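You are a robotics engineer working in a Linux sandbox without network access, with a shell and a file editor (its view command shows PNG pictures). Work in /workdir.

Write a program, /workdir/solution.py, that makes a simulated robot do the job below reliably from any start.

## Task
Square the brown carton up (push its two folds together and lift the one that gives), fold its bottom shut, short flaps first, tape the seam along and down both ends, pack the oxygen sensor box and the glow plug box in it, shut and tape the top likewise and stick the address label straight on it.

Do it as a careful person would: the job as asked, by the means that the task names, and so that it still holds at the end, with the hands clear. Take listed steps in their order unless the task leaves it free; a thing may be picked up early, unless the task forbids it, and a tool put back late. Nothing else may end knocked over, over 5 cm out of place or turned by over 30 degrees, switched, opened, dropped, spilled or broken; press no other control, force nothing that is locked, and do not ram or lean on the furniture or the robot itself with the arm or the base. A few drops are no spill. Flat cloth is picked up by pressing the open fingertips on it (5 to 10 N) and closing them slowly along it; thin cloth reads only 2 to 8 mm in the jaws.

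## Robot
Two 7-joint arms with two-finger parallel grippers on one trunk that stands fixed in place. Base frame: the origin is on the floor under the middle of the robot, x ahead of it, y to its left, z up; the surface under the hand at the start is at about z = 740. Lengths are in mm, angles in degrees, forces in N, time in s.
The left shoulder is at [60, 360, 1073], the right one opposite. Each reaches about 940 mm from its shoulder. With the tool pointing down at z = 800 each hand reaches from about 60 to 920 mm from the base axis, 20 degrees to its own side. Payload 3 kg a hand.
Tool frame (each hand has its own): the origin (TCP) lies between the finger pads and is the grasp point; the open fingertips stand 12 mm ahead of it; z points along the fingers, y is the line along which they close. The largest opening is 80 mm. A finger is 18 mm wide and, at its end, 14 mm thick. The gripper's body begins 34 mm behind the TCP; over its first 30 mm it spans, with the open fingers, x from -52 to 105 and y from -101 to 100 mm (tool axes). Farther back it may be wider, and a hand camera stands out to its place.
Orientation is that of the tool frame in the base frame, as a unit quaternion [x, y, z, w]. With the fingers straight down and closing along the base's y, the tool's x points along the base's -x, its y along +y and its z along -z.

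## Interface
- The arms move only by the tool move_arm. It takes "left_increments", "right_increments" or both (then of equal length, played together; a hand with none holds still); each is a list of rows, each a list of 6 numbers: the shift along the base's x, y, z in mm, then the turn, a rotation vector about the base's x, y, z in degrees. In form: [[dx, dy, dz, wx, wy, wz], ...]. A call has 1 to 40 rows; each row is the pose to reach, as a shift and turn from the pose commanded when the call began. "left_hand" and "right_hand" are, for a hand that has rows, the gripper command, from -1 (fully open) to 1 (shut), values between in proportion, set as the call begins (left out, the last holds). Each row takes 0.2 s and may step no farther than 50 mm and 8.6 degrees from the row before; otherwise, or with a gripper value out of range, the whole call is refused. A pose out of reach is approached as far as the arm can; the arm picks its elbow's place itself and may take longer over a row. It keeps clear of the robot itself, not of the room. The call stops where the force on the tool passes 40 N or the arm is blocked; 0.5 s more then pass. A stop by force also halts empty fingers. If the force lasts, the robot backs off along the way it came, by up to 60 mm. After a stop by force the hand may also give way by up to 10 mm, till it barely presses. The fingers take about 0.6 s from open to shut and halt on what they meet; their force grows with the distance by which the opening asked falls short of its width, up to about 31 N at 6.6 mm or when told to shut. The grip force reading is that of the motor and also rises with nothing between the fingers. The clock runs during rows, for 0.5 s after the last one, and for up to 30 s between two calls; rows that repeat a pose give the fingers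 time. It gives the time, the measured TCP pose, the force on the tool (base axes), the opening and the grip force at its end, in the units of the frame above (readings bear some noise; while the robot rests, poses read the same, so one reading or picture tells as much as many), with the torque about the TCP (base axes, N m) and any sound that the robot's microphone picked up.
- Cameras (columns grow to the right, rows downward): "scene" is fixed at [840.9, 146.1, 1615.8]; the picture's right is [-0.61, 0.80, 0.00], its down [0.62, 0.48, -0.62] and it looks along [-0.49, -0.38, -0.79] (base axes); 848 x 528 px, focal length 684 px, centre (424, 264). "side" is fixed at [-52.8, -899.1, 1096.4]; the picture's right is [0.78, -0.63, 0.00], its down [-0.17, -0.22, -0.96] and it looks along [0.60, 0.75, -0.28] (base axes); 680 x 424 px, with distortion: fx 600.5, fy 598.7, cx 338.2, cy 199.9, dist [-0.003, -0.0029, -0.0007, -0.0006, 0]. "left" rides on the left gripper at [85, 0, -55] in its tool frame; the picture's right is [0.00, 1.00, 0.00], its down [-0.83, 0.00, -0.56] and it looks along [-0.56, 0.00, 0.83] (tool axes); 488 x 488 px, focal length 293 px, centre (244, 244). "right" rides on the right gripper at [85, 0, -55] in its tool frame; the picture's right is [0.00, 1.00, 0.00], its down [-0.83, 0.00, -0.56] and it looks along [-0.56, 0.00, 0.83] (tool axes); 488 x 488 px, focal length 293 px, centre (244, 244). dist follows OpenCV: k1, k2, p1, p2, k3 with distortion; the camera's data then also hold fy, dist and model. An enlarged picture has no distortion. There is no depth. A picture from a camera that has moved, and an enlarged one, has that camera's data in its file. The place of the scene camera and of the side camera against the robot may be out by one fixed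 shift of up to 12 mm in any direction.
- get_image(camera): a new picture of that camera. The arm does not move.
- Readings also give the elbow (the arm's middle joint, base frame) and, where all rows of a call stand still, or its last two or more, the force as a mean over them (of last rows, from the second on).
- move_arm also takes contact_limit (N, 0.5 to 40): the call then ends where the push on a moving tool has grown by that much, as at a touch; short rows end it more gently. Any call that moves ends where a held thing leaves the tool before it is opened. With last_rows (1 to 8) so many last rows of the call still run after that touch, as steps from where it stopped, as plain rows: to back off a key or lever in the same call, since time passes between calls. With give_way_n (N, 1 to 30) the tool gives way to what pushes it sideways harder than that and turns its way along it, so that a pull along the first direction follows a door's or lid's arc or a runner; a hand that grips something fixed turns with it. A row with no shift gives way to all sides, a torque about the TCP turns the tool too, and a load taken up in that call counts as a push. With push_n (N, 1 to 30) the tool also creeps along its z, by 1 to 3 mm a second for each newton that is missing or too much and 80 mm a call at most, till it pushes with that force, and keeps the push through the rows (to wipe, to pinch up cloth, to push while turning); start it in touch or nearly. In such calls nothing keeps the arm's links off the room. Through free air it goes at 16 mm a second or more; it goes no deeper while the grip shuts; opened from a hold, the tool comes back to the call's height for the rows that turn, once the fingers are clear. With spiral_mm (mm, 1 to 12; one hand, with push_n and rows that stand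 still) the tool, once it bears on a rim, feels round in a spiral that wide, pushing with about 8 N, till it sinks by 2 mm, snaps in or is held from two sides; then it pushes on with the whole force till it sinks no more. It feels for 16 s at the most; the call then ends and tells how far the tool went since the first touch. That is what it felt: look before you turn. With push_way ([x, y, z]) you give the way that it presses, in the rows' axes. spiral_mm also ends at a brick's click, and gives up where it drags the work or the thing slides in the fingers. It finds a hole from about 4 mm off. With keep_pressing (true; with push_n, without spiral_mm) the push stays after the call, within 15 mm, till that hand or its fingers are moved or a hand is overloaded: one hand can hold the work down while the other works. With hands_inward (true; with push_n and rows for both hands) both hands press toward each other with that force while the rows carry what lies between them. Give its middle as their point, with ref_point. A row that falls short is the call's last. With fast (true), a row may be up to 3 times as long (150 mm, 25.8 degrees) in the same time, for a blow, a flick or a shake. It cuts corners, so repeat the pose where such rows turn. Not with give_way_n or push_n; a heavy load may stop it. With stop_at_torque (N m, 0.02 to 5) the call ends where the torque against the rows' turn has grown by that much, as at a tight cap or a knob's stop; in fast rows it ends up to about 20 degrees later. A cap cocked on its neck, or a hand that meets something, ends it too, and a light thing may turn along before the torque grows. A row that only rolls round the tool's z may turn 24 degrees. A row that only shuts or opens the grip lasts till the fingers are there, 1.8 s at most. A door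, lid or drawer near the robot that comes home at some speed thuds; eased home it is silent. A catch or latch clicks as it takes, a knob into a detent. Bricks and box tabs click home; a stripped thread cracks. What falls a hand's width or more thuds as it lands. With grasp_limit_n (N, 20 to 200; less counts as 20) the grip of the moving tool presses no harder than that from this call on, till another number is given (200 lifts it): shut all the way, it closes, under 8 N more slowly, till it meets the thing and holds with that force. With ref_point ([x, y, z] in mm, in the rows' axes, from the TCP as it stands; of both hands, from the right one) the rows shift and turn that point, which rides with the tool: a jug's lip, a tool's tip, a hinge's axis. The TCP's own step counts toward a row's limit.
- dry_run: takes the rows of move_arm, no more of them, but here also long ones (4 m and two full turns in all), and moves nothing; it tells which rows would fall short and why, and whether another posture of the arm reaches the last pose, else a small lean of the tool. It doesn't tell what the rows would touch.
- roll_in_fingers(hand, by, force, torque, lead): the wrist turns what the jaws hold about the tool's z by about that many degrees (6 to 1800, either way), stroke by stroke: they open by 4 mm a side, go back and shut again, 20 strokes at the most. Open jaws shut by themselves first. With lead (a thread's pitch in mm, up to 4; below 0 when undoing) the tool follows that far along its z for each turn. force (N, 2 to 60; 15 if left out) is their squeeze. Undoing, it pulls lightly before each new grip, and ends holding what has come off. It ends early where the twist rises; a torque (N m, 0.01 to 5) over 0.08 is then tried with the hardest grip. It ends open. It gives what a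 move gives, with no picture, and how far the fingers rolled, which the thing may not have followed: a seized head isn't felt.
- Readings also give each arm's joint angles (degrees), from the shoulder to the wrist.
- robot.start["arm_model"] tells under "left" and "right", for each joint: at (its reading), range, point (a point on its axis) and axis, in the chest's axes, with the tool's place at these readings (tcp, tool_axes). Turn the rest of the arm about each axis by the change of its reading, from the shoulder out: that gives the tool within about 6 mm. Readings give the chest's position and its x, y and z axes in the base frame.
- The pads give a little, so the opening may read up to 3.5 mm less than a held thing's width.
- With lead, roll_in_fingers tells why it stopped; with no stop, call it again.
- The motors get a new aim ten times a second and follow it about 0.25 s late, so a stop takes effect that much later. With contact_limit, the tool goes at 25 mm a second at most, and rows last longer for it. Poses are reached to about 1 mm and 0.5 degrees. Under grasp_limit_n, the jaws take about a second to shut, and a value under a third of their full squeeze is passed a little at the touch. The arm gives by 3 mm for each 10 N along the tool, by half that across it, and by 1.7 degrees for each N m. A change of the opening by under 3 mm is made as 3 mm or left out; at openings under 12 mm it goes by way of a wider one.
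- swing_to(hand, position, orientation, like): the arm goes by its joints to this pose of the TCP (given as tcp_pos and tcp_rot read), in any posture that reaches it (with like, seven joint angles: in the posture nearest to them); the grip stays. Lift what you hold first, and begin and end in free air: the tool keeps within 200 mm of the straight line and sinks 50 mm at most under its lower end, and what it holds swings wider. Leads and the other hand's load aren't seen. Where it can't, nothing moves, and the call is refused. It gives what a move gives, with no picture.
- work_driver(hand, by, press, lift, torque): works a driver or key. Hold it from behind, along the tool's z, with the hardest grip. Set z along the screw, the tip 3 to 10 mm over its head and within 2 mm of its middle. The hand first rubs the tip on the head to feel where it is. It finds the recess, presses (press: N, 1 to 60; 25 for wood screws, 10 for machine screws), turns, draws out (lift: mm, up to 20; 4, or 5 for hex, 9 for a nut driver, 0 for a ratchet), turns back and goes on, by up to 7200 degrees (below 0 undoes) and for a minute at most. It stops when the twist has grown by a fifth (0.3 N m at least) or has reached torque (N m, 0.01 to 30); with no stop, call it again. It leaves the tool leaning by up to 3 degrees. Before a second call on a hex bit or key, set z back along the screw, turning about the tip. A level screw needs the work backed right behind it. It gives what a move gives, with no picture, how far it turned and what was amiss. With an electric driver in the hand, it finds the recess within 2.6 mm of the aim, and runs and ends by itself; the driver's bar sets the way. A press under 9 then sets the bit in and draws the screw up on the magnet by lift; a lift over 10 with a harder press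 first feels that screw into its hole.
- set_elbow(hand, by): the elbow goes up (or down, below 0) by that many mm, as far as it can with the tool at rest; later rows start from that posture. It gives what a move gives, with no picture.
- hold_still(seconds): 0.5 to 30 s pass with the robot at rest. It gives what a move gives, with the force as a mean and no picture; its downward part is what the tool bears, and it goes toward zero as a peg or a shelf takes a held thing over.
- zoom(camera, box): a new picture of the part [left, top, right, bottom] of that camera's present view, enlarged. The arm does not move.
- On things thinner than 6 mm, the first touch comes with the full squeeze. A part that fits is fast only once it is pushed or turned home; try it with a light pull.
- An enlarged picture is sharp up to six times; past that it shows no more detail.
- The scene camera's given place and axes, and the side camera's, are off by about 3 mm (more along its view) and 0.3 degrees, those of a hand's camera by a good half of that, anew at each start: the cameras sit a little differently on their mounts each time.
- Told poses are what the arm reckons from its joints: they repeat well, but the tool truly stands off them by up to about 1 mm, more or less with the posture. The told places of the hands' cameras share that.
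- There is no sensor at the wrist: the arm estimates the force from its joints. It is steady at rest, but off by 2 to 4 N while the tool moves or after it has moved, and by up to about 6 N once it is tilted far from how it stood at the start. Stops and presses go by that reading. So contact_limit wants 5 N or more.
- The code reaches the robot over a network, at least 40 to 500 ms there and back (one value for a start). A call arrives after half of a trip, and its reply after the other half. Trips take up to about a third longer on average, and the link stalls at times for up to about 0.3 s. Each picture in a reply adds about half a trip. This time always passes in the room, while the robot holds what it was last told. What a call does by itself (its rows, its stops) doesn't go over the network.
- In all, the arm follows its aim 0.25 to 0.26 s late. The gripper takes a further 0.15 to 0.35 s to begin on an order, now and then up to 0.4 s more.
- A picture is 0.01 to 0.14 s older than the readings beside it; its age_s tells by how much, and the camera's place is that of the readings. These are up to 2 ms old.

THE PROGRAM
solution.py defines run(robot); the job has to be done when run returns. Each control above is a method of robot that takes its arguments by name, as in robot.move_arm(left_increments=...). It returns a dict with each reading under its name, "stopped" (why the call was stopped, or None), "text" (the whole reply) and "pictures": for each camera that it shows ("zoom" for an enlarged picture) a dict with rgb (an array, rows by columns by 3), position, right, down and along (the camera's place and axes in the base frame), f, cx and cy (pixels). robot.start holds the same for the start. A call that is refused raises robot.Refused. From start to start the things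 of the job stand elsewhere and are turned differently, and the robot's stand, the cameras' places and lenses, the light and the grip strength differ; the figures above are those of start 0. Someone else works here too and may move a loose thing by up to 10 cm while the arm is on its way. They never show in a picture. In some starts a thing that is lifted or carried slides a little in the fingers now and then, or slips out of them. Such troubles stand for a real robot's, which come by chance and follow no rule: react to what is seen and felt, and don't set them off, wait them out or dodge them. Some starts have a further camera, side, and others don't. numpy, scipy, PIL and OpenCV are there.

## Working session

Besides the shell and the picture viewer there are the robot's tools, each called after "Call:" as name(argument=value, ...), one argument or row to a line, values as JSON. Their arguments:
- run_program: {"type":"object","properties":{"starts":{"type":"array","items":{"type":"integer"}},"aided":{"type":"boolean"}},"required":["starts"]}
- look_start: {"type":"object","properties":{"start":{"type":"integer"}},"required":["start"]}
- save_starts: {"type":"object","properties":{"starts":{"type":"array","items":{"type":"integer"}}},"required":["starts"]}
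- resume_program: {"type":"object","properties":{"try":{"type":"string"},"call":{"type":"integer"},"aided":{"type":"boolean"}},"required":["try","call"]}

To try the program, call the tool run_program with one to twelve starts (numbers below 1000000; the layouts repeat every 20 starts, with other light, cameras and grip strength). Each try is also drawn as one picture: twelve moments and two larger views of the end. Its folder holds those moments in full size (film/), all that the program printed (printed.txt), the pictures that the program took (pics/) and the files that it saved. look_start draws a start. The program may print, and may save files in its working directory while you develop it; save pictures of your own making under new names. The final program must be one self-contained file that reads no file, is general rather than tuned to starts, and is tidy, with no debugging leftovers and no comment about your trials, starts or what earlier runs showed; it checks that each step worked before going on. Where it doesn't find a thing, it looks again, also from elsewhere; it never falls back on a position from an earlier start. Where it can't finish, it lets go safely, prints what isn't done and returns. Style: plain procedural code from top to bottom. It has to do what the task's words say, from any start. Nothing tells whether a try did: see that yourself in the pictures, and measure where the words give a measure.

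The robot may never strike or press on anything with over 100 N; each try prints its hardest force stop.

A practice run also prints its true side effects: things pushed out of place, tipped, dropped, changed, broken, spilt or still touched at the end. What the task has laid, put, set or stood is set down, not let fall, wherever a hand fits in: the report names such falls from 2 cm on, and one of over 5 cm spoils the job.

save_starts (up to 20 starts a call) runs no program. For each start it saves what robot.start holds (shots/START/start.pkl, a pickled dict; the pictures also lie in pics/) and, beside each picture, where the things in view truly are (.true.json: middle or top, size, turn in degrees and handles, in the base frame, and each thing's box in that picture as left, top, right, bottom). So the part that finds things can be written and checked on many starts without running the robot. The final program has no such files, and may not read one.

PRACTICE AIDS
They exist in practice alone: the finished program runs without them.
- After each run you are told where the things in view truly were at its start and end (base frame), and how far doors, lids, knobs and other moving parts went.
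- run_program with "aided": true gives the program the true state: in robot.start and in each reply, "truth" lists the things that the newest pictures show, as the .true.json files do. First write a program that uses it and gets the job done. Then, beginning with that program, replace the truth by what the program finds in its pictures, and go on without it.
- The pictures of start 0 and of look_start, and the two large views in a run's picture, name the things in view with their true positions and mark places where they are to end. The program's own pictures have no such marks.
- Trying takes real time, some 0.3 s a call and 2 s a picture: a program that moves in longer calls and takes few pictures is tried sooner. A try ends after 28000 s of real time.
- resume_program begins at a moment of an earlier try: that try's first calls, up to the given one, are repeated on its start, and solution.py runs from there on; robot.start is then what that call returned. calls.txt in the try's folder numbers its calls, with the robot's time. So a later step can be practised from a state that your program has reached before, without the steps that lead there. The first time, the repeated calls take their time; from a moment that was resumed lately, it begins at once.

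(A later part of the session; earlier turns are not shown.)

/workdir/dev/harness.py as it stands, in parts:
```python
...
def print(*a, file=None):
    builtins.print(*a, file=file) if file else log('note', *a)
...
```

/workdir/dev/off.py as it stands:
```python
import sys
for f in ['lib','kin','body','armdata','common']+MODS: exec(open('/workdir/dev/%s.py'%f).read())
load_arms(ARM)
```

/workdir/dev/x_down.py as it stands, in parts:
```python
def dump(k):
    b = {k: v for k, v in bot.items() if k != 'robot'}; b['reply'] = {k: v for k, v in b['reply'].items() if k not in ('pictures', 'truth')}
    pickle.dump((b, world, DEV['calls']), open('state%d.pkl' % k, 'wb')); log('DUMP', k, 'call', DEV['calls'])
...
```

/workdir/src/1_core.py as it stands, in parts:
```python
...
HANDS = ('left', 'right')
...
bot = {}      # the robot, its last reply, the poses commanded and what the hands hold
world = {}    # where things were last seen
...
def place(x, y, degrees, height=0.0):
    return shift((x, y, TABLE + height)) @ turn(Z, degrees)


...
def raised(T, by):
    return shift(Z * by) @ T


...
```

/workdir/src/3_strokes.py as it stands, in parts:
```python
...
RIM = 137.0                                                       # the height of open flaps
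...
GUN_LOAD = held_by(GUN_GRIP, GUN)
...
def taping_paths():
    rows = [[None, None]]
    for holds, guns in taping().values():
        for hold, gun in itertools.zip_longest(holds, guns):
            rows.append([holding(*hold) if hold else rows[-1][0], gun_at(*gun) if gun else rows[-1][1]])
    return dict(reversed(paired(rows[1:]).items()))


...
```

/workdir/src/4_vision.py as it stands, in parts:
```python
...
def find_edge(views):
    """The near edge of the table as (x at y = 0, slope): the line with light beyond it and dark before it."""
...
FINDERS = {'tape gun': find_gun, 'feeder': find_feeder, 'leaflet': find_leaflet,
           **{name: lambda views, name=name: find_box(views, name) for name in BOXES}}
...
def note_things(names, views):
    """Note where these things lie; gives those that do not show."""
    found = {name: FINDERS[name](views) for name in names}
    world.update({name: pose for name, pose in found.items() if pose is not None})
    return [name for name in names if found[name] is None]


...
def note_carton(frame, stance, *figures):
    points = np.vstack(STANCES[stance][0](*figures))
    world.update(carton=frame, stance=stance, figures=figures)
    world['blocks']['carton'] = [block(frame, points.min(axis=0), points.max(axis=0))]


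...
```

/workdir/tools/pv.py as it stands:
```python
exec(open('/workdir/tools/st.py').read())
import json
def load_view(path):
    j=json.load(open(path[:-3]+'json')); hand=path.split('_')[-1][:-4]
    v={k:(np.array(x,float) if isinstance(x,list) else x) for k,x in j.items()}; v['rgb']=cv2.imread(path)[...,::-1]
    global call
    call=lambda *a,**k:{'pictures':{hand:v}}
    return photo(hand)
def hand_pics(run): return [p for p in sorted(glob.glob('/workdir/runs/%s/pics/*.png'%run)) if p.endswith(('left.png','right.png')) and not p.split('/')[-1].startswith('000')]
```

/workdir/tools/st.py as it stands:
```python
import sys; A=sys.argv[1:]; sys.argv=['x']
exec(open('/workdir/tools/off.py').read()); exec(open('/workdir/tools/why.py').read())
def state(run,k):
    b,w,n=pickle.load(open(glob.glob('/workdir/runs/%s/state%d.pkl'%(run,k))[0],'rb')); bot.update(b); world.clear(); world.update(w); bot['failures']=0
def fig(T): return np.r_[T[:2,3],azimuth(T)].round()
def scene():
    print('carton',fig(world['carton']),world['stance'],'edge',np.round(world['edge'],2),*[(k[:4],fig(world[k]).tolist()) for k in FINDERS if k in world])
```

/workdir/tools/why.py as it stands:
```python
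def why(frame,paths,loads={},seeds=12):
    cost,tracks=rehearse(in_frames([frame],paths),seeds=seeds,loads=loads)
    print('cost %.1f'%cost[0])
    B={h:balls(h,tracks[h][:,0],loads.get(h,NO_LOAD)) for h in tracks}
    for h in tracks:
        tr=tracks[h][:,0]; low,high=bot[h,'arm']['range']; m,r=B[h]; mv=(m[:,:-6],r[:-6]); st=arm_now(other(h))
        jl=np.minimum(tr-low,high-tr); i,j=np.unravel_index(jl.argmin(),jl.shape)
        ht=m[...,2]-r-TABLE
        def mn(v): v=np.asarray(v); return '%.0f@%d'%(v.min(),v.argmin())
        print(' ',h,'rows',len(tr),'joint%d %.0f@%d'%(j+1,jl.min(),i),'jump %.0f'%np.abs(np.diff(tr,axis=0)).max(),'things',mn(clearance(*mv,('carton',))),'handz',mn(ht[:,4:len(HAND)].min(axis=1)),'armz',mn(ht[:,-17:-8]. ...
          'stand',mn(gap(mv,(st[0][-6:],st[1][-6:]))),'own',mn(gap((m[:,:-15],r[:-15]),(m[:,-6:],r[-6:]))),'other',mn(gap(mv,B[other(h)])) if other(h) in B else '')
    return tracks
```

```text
truly, at the end (base frame, mm): brown carton middle [418.0, -235.0, 792.0], turned 46.0 degrees; oxygen sensor box middle [490.0, -299.0, 764.0], turned 137.0 degrees; brown carton inside top [481.0, -294.0, 748.0], turned 46.0 degrees; glow plug box middle [489.0, -298.0, 801.0], turned 137.0 degrees; address label middle [511.0, -322.0, 844.0], turned -44.0 degrees; brown carton left top flap middle [427.0, -352.0, 833.0], turned to 98.6 degrees (shut 90.0, open 0.0); brown carton back top flap middle [513.0, -325.0, 843.0], turned to 90.7 degrees (shut 90.0, open 0.0); red tape gun middle [467.0, -541.0, 769.0], turned 15.0 degrees; brown carton front top flap middle [450.0, -264.0, 842.0], turned to 90.7 degrees (shut 90.0, open 0.0); brown carton left wall middle [397.0, -383.0, 792.0], turned to 89.9 degrees (shut 90.0, open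 0.0); brown carton back wall middle [544.0, -354.0, 792.0], turned to 90.1 degrees (shut 90.0, open 0.0)
truly, parts that move: brown carton back top flap turns from 90 (shut) to 0 (open) degrees: 0 at the start, -12.4 to 90.8 on the way, 90.7 at the end; brown carton back wall turns from 90 (shut) to 0 (open) degrees: 178 at the start, 45 to 178 on the way, 90.1 at the end; brown carton front top flap turns from 90 (shut) to 0 (open) degrees: 0 at the start, -12.6 to 90.8 on the way, 90.7 at the end; brown carton left top flap turns from 90 (shut) to 0 (open) degrees: 0 at the start, 0 to 172 on the way, 98.6 at the end; brown carton left wall turns from 90 (shut) to 0 (open) degrees: 2 at the start, 2 to 135 on the way, 89.9 at the end; brown carton back bottom flap turns from 90 (shut) to 0 (open) degrees: 0 at the start, -11.9 to 90.8 on the way, 90.2 at the end; brown carton front bottom flap turns from 90 (shut) to 0 (open) degrees: 0 at the start, -11.8 to 90.8 on the way, 90.3 at the end; brown carton left bottom flap turns from 90 (shut) to 0 (open) degrees: 0 at the start, 0 to 172 on the way, 94.6 at the end
the label lies 0 degrees off straight
the carton is packed, taped and labelled

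start 87: the program ran to its end; ended at 1401 s after 531 calls; force stops 0; side effects: none; picture: runs/127_start87/film.png
truly, at the start (base frame, mm): brown carton middle [370.0, -265.0, 742.0], turned -90.0 degrees; oxygen sensor box middle [257.0, 59.0, 760.0], turned 92.0 degrees; brown carton inside top [326.0, -265.0, 828.0], turned -90.0 degrees; glow plug box middle [378.0, 84.0, 757.0], turned 116.0 degrees; address label middle [485.0, -10.0, 815.0], turned -90.0 degrees; brown carton back wall middle [370.0, -435.0, 752.0], turned to 178.0 degrees (shut 90.0, open 0.0); brown carton back top flap middle [464.0, -435.0, 752.0], turned to 0.0 degrees (shut 90.0, open 0.0); brown carton right wall middle [370.0, -470.0, 745.0], turned to 2.0 degrees (shut 90.0, open 0.0); brown carton right top flap middle [460.0, -470.0, 745.0], turned to -0.0 degrees (shut 90.0, open 0.0); label feeder middle [511.0, -10.0, 777.0], turned -90.0 degrees; brown carton back bottom flap middle [276.0, -435.0, 752.0], turned to 0.0 degrees (shut 90.0, open 0.0); brown carton right bottom flap middle [280.0, -470.0, 745.0], turned to -0.0 degrees (shut 90.0, open 0.0); brown carton front top flap middle [464.0, -265.0, 742.0], turned to 0.0 degrees (shut 90.0, open 0.0); brown carton left wall middle [370.0, -230.0, 749.0], turned to 2.0 degrees (shut 90.0, open 0.0); red tape gun middle [384.0, -686.0, 769.0], turned 10.0 degrees; brown carton left top flap middle [460.0, -230.0, 749.0], turned to 0.0 degrees (shut 90.0, open 0.0)
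truly, at the end (base frame, mm): brown carton middle [445.0, -213.0, 792.0], turned 38.0 degrees; oxygen sensor box middle [503.0, -287.0, 764.0], turned 127.0 degrees; brown carton inside top [498.0, -282.0, 748.0], turned 38.0 degrees; glow plug box middle [494.0, -274.0, 801.0], turned -53.0 degrees; address label middle [524.0, -316.0, 845.0], turned -52.0 degrees; brown carton back top flap middle [528.0, -314.0, 843.0], turned to 90.4 degrees (shut 90.0, open 0.0); brown carton left top flap middle [437.0, -329.0, 834.0], turned to 97.0 degrees (shut 90.0, open 0.0); brown carton left wall middle [404.0, -356.0, 792.0], turned to 88.8 degrees (shut 90.0, open 0.0)
truly, parts that move: brown carton back wall turns from 90 (shut) to 0 (open) degrees: 178 at the start, 45 to 178 on the way, 91.2 at the end; brown carton back top flap turns from 90 (shut) to 0 (open) degrees: 0 at the start, -12.5 to 90.5 on the way, 90.4 at the end; brown carton right wall turns from 90 (shut) to 0 (open) degrees: 2 at the start, 2 to 135 on the way, 88.8 at the end; brown carton right top flap turns from 90 (shut) to 0 (open) degrees: -0 at the start, -0 to 170.1 on the way, 95.4 at the end; brown carton back bottom flap turns from 90 (shut) to 0 (open) degrees: 0 at the start, -12.1 to 90.6 on the way, 90.1 at the end; brown carton right bottom flap turns from 90 (shut) to 0 (open) degrees: -0 at the start, -0 to 172 on the way, 92.7 at the end; brown carton front top flap turns from 90 (shut) to 0 (open) degrees: 0 at the start, -12.6 to 90.6 on the way, 90.5 at the end; brown carton left wall turns from 90 (shut) to 0 (open) degrees: 2 at the start, 2 to 135 on the way, 88.8 at the end
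the label lies 0 degrees off straight
the carton is packed, taped and labelled

start 88: the program ran to its end; ended at 1673 s after 611 calls; force stops 0; side effects: none; picture: runs/127_start88/film.png
truly, at the start (base frame, mm): oxygen sensor box middle [307.0, 109.0, 760.0], turned -113.0 degrees; brown carton inside top [431.0, -153.0, 828.0], turned -98.0 degrees; glow plug box middle [407.0, 259.0, 757.0], turned 89.0 degrees; address label middle [488.0, 201.0, 815.0], turned -87.0 degrees; label feeder middle [513.0, 202.0, 777.0], turned -87.0 degrees; brown carton back top flap middle [544.0, -341.0, 752.0], turned to 0.0 degrees (shut 90.0, open 0.0); brown carton back wall middle [451.0, -328.0, 752.0], turned to 178.0 degrees (shut 90.0, open 0.0); brown carton right top flap middle [535.0, -375.0, 745.0], turned to -0.0 degrees (shut 90.0, open 0.0); brown carton right wall middle [446.0, -363.0, 745.0], turned to 2.0 degrees (shut 90.0, open 0.0); brown carton front top flap middle [568.0, -173.0, 742.0], turned to 0.0 degrees (shut 90.0, open 0.0); leaflet middle [725.0, -158.0, 873.0], turned -93.0 degrees; brown carton back bottom flap middle [358.0, -314.0, 752.0], turned to 0.0 degrees (shut 90.0, open 0.0); brown carton left top flap middle [569.0, -138.0, 749.0], turned to 0.0 degrees (shut 90.0, open 0.0); brown carton left wall middle [480.0, -125.0, 749.0], turned to 2.0 degrees (shut 90.0, open 0.0); brown carton right bottom flap middle [357.0, -350.0, 745.0], turned to -0.0 degrees (shut 90.0, open 0.0); brown carton front bottom flap middle [382.0, -146.0, 742.0], turned to 0.0 degrees (shut 90.0, open 0.0)
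truly, at the end (base frame, mm): brown carton middle [386.0, -173.0, 792.0], turned 57.0 degrees; oxygen sensor box middle [464.0, -224.0, 764.0], turned -34.0 degrees; brown carton inside top [458.0, -220.0, 748.0], turned 57.0 degrees; glow plug box middle [453.0, -217.0, 801.0], turned -34.0 degrees; address label middle [493.0, -243.0, 845.0], turned -33.0 degrees; brown carton left top flap middle [415.0, -285.0, 833.0], turned to 97.6 degrees (shut 90.0, open 0.0); red tape gun middle [389.0, -566.0, 769.0], turned 33.0 degrees
truly, parts that move: brown carton back top flap turns from 90 (shut) to 0 (open) degrees: 0 at the start, -12.4 to 90.6 on the way, 90.5 at the end; brown carton back wall turns from 90 (shut) to 0 (open) degrees: 178 at the start, 45 to 178 on the way, 90.8 at the end; brown carton right top flap turns from 90 (shut) to 0 (open) degrees: -0 at the start, -0.2 to 172 on the way, 97.4 at the end; brown carton right wall turns from 90 (shut) to 0 (open) degrees: 2 at the start, 2 to 135 on the way, 89.2 at the end; brown carton front top flap turns from 90 (shut) to 0 (open) degrees: 0 at the start, -12.3 to 90.6 on the way, 90.6 at the end; brown carton back bottom flap turns from 90 (shut) to 0 (open) degrees: 0 at the start, -11.9 to 90.7 on the way, 90.1 at the end; brown carton left top flap turns from 90 (shut) to 0 (open) degrees: 0 at the start, 0 to 172 on the way, 97.6 at the end; brown carton left wall turns from 90 (shut) to 0 (open) degrees: 2 at the start, 2 to 135 on the way, 89.2 at the end
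trouble: stopped in row 5 (right hand): the held thing left the tool; the commanded pose is now the measured one
trouble: stopped (right hand): the held thing left the tool; the commanded pose is now the measured one
the label lies 0 degrees off straight
the carton is packed, taped and labelled

start 89: the program ran to its end; ended at 1446 s after 536 calls; force stops 0; side effects: none; picture: runs/127_start89/film.png
truly, at the start (base frame, mm): oxygen sensor box middle [407.0, 32.0, 760.0], turned 18.0 degrees; brown carton inside top [361.0, -188.0, 828.0], turned -69.0 degrees; glow plug box middle [496.0, 181.0, 757.0], turned 22.0 degrees; address label middle [650.0, 31.0, 815.0], turned -98.0 degrees; label feeder middle [676.0, 27.0, 777.0], turned -98.0 degrees; brown carton back top flap middle [552.0, -295.0, 752.0], turned to 0.0 degrees (shut 90.0, open 0.0); brown carton right top flap middle [561.0, -329.0, 745.0], turned to -0.0 degrees (shut 90.0, open 0.0); brown carton back wall middle [465.0, -329.0, 752.0], turned to 178.0 degrees (shut 90.0, open 0.0); brown carton right wall middle [478.0, -362.0, 745.0], turned to 2.0 degrees (shut 90.0, open 0.0); leaflet middle [877.0, -278.0, 873.0], turned -84.0 degrees; red tape gun middle [506.0, -531.0, 769.0], turned 11.0 degrees; brown carton front top flap middle [490.0, -137.0, 742.0], turned to 0.0 degrees (shut 90.0, open 0.0); brown carton left top flap middle [474.0, -106.0, 749.0], turned to 0.0 degrees (shut 90.0, open 0.0); brown carton back bottom flap middle [378.0, -364.0, 752.0], turned to 0.0 degrees (shut 90.0, open 0.0); brown carton right bottom flap middle [394.0, -395.0, 745.0], turned to -0.0 degrees (shut 90.0, open 0.0); brown carton left wall middle [390.0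, -139.0, 749.0], turned to 2.0 degrees (shut 90.0, open 0.0)
truly, at the end (base frame, mm): brown carton middle [507.0, -155.0, 792.0], turned 29.0 degrees; oxygen sensor box middle [557.0, -240.0, 764.0], turned 119.0 degrees; brown carton inside top [549.0, -231.0, 748.0], turned 29.0 degrees; glow plug box middle [548.0, -223.0, 801.0], turned -61.0 degrees; address label middle [568.0, -267.0, 845.0], turned -61.0 degrees; red tape gun middle [509.0, -532.0, 769.0], turned 11.0 degrees; brown carton left top flap middle [480.0, -269.0, 833.0], turned to 97.6 degrees (shut 90.0, open 0.0); brown carton back top flap middle [571.0, -269.0, 843.0], turned to 90.6 degrees (shut 90.0, open 0.0)
truly, parts that move: brown carton back top flap turns from 90 (shut) to 0 (open) degrees: 0 at the start, -12 to 90.7 on the way, 90.6 at the end; brown carton right top flap turns from 90 (shut) to 0 (open) degrees: -0 at the start, -0 to 172 on the way, 97.5 at the end; brown carton back wall turns from 90 (shut) to 0 (open) degrees: 178 at the start, 45 to 178 on the way, 90.3 at the end; brown carton right wall turns from 90 (shut) to 0 (open) degrees: 2 at the start, 2 to 135 on the way, 89.7 at the end; brown carton front top flap turns from 90 (shut) to 0 (open) degrees: 0 at the start, -11.8 to 90.7 on the way, 90.6 at the end; brown carton left top flap turns from 90 (shut) to 0 (open) degrees: 0 at the start, 0 to 172 on the way, 97.6 at the end; brown carton back bottom flap turns from 90 (shut) to 0 (open) degrees: 0 at the start, -12 to 90.7 on the way, 90.2 at the end; brown carton right bottom flap turns from 90 (shut) to 0 (open) degrees: -0 at the start, -0 to 172 on the way, 93 at the end
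the label lies 0 degrees off straight
the carton is packed, taped and labelled

start 93: the program ran to its end; ended at 1386 s after 531 calls; force stops 0; side effects: none; picture: runs/127_start93/film.png
truly, at the start (base frame, mm): oxygen sensor box middle [311.0, 43.0, 760.0], turned -88.0 degrees; brown carton inside top [332.0, -180.0, 828.0], turned -91.0 degrees; glow plug box middle [403.0, 194.0, 757.0], turned 64.0 degrees; address label middle [516.0, 165.0, 815.0], turned -99.0 degrees; label feeder middle [541.0, 161.0, 777.0], turned -99.0 degrees; brown carton front top flap middle [470.0, -182.0, 742.0], turned to 0.0 degrees (shut 90.0, open 0.0); brown carton back top flap middle [468.0, -352.0, 752.0], turned to 0.0 degrees (shut 90.0, open 0.0); brown carton left top flap middle [467.0, -146.0, 749.0], turned to 0.0 degrees (shut 90.0, open 0.0); brown carton back wall middle [374.0, -350.0, 752.0], turned to 178.0 degrees (shut 90.0, open 0.0); brown carton right top flap middle [464.0, -387.0, 745.0], turned to -0.0 degrees (shut 90.0, open 0.0); brown carton left wall middle [377.0, -145.0, 749.0], turned to 2.0 degrees (shut 90.0, open 0.0); brown carton right wall middle [374.0, -385.0, 745.0], turned to 2.0 degrees (shut 90.0, open 0.0); brown carton front bottom flap middle [283.0, -179.0, 742.0], turned to 0.0 degrees (shut 90.0, open 0.0); brown carton back bottom flap middle [280.0, -349.0, 752.0], turned to 0.0 degrees (shut 90.0, open 0.0); brown carton left bottom flap middle [287.0, -144.0, 749.0], turned to 0.0 degrees (shut 90.0, open 0.0); brown carton right bottom flap middle [284.0, -384.0, 745.0], turned to -0.0 degrees (shut 90.0, open 0.0)
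truly, at the end (base frame, mm): brown carton middle [496.0, -62.0, 792.0], turned 38.0 degrees; oxygen sensor box middle [557.0, -136.0, 764.0], turned -52.0 degrees; brown carton inside top [549.0, -131.0, 748.0], turned 38.0 degrees; glow plug box middle [551.0, -140.0, 801.0], turned 128.0 degrees; address label middle [574.0, -166.0, 845.0], turned -52.0 degrees; red tape gun middle [475.0, -627.0, 769.0], turned 19.0 degrees
truly, parts that move: brown carton front top flap turns from 90 (shut) to 0 (open) degrees: 0 at the start, -11.9 to 90.6 on the way, 90.6 at the end; brown carton back top flap turns from 90 (shut) to 0 (open) degrees: 0 at the start, -12.2 to 90.7 on the way, 90.6 at the end; brown carton left top flap turns from 90 (shut) to 0 (open) degrees: 0 at the start, 0 to 172 on the way, 96.7 at the end; brown carton back wall turns from 90 (shut) to 0 (open) degrees: 178 at the start, 45 to 178 on the way, 90.7 at the end; brown carton right top flap turns from 90 (shut) to 0 (open) degrees: -0 at the start, -0 to 172 on the way, 96.7 at the end; brown carton left wall turns from 90 (shut) to 0 (open) degrees: 2 at the start, 2 to 135 on the way, 89.3 at the end; brown carton right wall turns from 90 (shut) to 0 (open) degrees: 2 at the start, 2 to 135 on the way, 89.3 at the end; brown carton front bottom flap turns from 90 (shut) to 0 (open) degrees: 0 at the start, -11.7 to 90.6 on the way, 90.1 at the end
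the label lies 0 degrees off straight
the carton is packed, taped and labelled

start 94: the program ran to its end; ended at 1025 s after 410 calls; force stops 0; side effects: none; picture: runs/127_start94/film.png
truly, at the start (base frame, mm): brown carton middle [619.0, -207.0, 742.0], turned -78.0 degrees; oxygen sensor box middle [654.0, 48.0, 760.0], turned -149.0 degrees; brown carton inside top [576.0, -217.0, 828.0], turned -78.0 degrees; glow plug box middle [631.0, 187.0, 757.0], turned -78.0 degrees; address label middle [863.0, -1.0, 815.0], turned -91.0 degrees; brown carton front bottom flap middle [528.0, -227.0, 742.0], turned to 0.0 degrees (shut 90.0, open 0.0); brown carton left wall middle [612.0, -173.0, 749.0], turned to 2.0 degrees (shut 90.0, open 0.0); brown carton left bottom flap middle [524.0, -192.0, 749.0], turned to 0.0 degrees (shut 90.0, open 0.0); brown carton back wall middle [655.0, -373.0, 752.0], turned to 178.0 degrees (shut 90.0, open 0.0); brown carton back bottom flap middle [563.0, -393.0, 752.0], turned to 0.0 degrees (shut 90.0, open 0.0); brown carton right wall middle [662.0, -408.0, 745.0], turned to 2.0 degrees (shut 90.0, open 0.0); brown carton right bottom flap middle [574.0, -427.0, 745.0], turned to -0.0 degrees (shut 90.0, open 0.0); brown carton front top flap middle [711.0, -188.0, 742.0], turned to 0.0 degrees (shut 90.0, open 0.0); brown carton left top flap middle [700.0, -154.0, 749.0], turned to 0.0 degrees (shut 90.0, open 0.0); brown carton back top flap middle [747.0, -354.0, 752.0], turned to 0.0 degrees (shut 90.0, open 0.0); brown carton right top flap middle [750.0, -389.0, 745.0], turned to -0.0 degrees (shut 90.0, open 0.0)
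truly, at the end (base frame, mm): brown carton middle [576.0, -98.0, 876.0], turned -169.0 degrees; oxygen sensor box middle [654.0, 48.0, 760.0], turned -149.0 degrees; brown carton inside top [592.0, -183.0, 921.0], turned -169.0 degrees; glow plug box middle [631.0, 187.0, 757.0], turned -78.0 degrees; address label middle [863.0, -1.0, 815.0], turned -91.0 degrees; brown carton back bottom flap middle [599.0, -236.0, 953.0], turned to 52.6 degrees (shut 90.0, open 0.0); brown carton right bottom flap middle [513.0, -199.0, 918.0], turned to 97.0 degrees (shut 90.0, open 0.0); brown carton back wall middle [605.0, -269.0, 876.0], turned to 91.1 degrees (shut 90.0, open 0.0)
truly, parts that move: brown carton front bottom flap turns from 90 (shut) to 0 (open) degrees: 0 at the start, -11.8 to 89.9 on the way, 52.1 at the end; brown carton left wall turns from 90 (shut) to 0 (open) degrees: 2 at the start, 2 to 135 on the way, 88.9 at the end; brown carton left bottom flap turns from 90 (shut) to 0 (open) degrees: 0 at the start, 0 to 170.4 on the way, 94.9 at the end; brown carton back wall turns from 90 (shut) to 0 (open) degrees: 178 at the start, 45 to 178 on the way, 91.1 at the end; brown carton back bottom flap turns from 90 (shut) to 0 (open) degrees: 0 at the start, -12.1 to 90.6 on the way, 52.6 at the end; brown carton right wall turns from 90 (shut) to 0 (open) degrees: 2 at the start, 2 to 135 on the way, 88.9 at the end; brown carton right bottom flap turns from 90 (shut) to 0 (open) degrees: -0 at the start, -0 to 172 on the way, 97 at the end; brown carton front top flap turns from 90 (shut) to 0 (open) degrees: 0 at the start, -0.1 to 1.3 on the way, 0.3 at the end
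trouble: the arms have no room for this
trouble: the arms have no room for this
trouble: the arms have no room for this
trouble: the arms have no room for this
trouble: the arms have no room for this
trouble: the arms have no room for this
trouble: the arms have no room for this
could not tape the bottom: the arms have no room for this
not done: tape the bottom, turn the carton on end, set it upright, open the top, pack the oxygen sensor box, pack the glow plug box, fold the short top flaps, fold the long top flaps, tape the top, turn the carton for the label, take the label, stick the label on, smooth the label
```

```bash
cd /workdir; cat > out/s94.py <<'E'
exec(open('/workdir/tools/pv.py').read())
P=hand_pics('127_start94'); world.update(packed={},strips={})
views=[load_view(p) for p in P[:4]]; world['edge']=find_edge(views); print(note_things(list(FINDERS),views))
note_carton(place(590.5,-183.5,11),'bottom up',90,90,53,53,0); scene()
pickle.dump(({k:v for k,v in bot.items() if k!='reply'},world,0),open('/workdir/runs/127_start94/state99.pkl','wb'))
for lb in (25,20,15,6):
    for h in HANDS: bot[h,'arm']['range'][0,3]=lb
    print('least bend',lb); t=why(raised(world['carton'],RIM),taping_paths(),{'right':GUN_LOAD},seeds=30); print({h:(t[h][:,0,3].min().round(),t[h][:,0,3].argmin()) for h in t})
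E
python3 out/s94.py; grep -h -E "note model|^ place" runs/113_start34/log.txt runs/112_start34/log.txt | cut -c1-110; python3 tools/strips.py /tmp/t.png '127_*'
```

```text
[]
carton [ 590. -184.   11.] bottom up edge [480.   0.] ('tape', [748.0, -580.0, 13.0]) ('feed', [886.0, -3.0, -1.0]) ('leaf', [1061.0, -366.0, 3.0]) ('oxyg', [655.0, 48.0, 31.0]) ('glow', [634.0, 187.0, -79.0])
least bend 25
cost 38.0
  right rows 45 joint4 0@36 jump 28 things 127@5 handz 139@38 armz 276@38 stand 249@42 own -4@36 other 20@13
  left rows 45 joint4 33@42 jump 19 things 156@35 handz 203@31 armz 321@31 stand 234@2 own 326@19 other 20@13
{'right': (np.float64(41.0), np.int64(2)), 'left': (np.float64(58.0), np.int64(42))}
least bend 20
cost 59.3
  right rows 45 joint4 0@36 jump 29 things 127@5 handz 139@38 armz 276@38 stand 249@42 own -3@36 other 20@13
  left rows 45 joint4 38@42 jump 19 things 156@35 handz 203@31 armz 321@31 stand 234@2 own 326@19 other 20@13
{'right': (np.float64(40.0), np.int64(2)), 'left': (np.float64(58.0), np.int64(42))}
least bend 15
cost 50.9
  right rows 45 joint4 0@36 jump 28 things 127@5 handz 139@38 armz 276@38 stand 249@42 own -3@36 other 20@13
  left rows 45 joint4 43@42 jump 19 things 156@35 handz 203@31 armz 321@31 stand 234@2 own 326@19 other 20@13
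{'right': (np.float64(40.0), np.int64(2)), 'left': (np.float64(58.0), np.int64(42))}
least bend 6
cost 38.0
  right rows 45 joint4 0@36 jump 29 things 127@5 handz 139@38 armz 276@38 stand 249@42 own -3@36 other 20@13
  left rows 45 joint2 43@38 jump 19 things 156@35 handz 203@31 armz 321@31 stand 234@2 own 326@19 other 20@13
{'right': (np.float64(41.0), np.int64(1)), 'left': (np.float64(58.0), np.int64(42))}
 place [ 580. -193.   93.] 19s
 place [ 620.  -180.    79.5] 22s
 place [ 620. -167.   73.] 17s
 place [ 590. -204.   12.] 29s
note model [[-2, 49, 2, 40, 71, 102, 87], [-1, 37, -1, 74, 70, 95, 66], [-2, 2, -3, 124, 69, 91, 39], [-11, -3
note model [[-9, 50, 16, 40, 61, 98, 88], [-12, 38, 14, 75, 62, 90, 68], [-20, 2, 14, 124, 69, 90, 39], [-26, 
 place [ 590. -193.   10.] 25s
 place [ 599.4 -210.3    9.8] 35s
 place [ 600. -180.   78.] 13s
 place [ 600. -180.   16.] 25s
note model [[0, 57, 4, 38, 68, 101, 82], [0, 47, 2, 69, 67, 93, 62], [-2, 13, 0, 121, 69, 88, 31], [-11, -6, -
 place [ 610. -181.   38.] 24s
 place [ 580. -193.   92.] 13s
 place [ 620.  -168.    80.5] 18s
 place [ 620. -155.   70.] 14s
 place [ 590. -218.   12.] 22s
note model [[-7, 50, 13, 39, 63, 101, 88], [-10, 38, 11, 74, 63, 92, 67], [-14, 14, 10, 108, 66, 92, 54], [-24
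```

View /tmp/t.png

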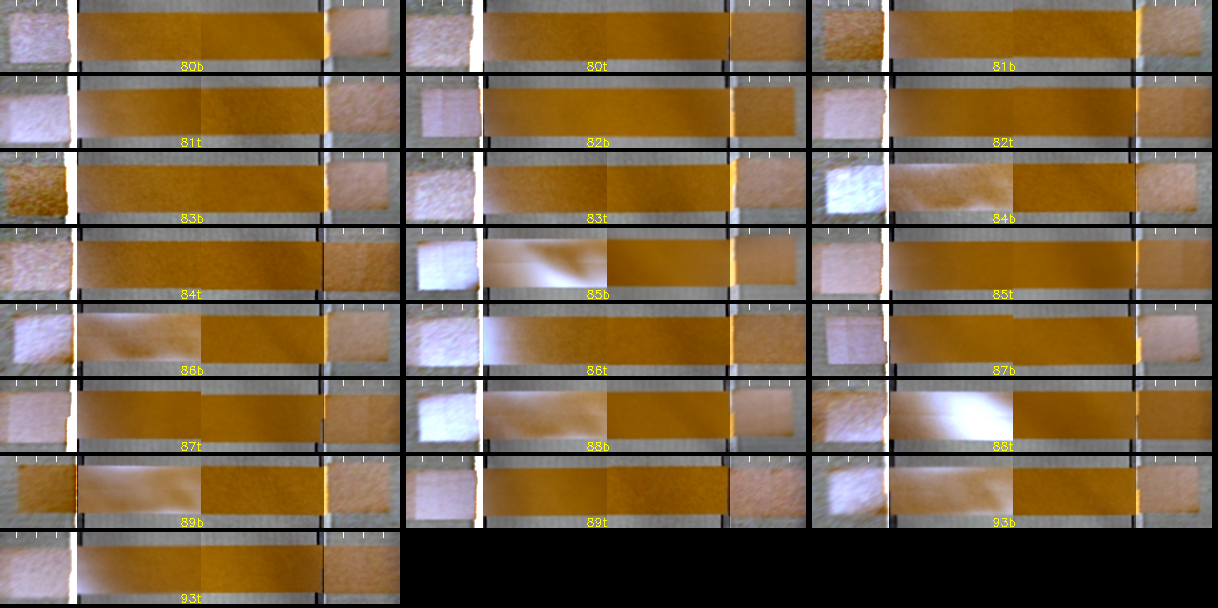

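```bash
cd /workdir && ls && wc -l src/* solution.py && cmp solution.py final_v18.py && echo same && cat out/s94.py && cat tools/st.py
```

```text
__pycache__
dev
final_v17.py
final_v18.py
out
pics
runs
shots
solution.py
src
start0
tools
   170 src/1_core.py
   243 src/2_arms.py
   308 src/3_strokes.py
   462 src/4_vision.py
   684 src/5_steps.py
  1867 solution.py
  3734 total
same
exec(open('/workdir/tools/pv.py').read())
P=hand_pics('127_start94'); world.update(packed={},strips={})
views=[load_view(p) for p in P[:4]]; world['edge']=find_edge(views); print(note_things(list(FINDERS),views))
note_carton(place(590.5,-183.5,11),'bottom up',90,90,53,53,0); scene()
pickle.dump(({k:v for k,v in bot.items() if k!='reply'},world,0),open('/workdir/runs/127_start94/state99.pkl','wb'))
for lb in (25,20,15,6):
    for h in HANDS: bot[h,'arm']['range'][0,3]=lb
    print('least bend',lb); t=why(raised(world['carton'],RIM),taping_paths(),{'right':GUN_LOAD},seeds=30); print({h:(t[h][:,0,3].min().round(),t[h][:,0,3].argmin()) for h in t})
import sys; A=sys.argv[1:]; sys.argv=['x']
exec(open('/workdir/tools/off.py').read()); exec(open('/workdir/tools/why.py').read())
def state(run,k):
    b,w,n=pickle.load(open(glob.glob('/workdir/runs/%s/state%d.pkl'%(run,k))[0],'rb')); bot.update(b); world.clear(); world.update(w); bot['failures']=0
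def fig(T): return np.r_[T[:2,3],azimuth(T)].round()
def scene():
    print('carton',fig(world['carton']),world['stance'],'edge',np.round(world['edge'],2),*[(k[:4],fig(world[k]).tolist()) for k in FINDERS if k in world])
```

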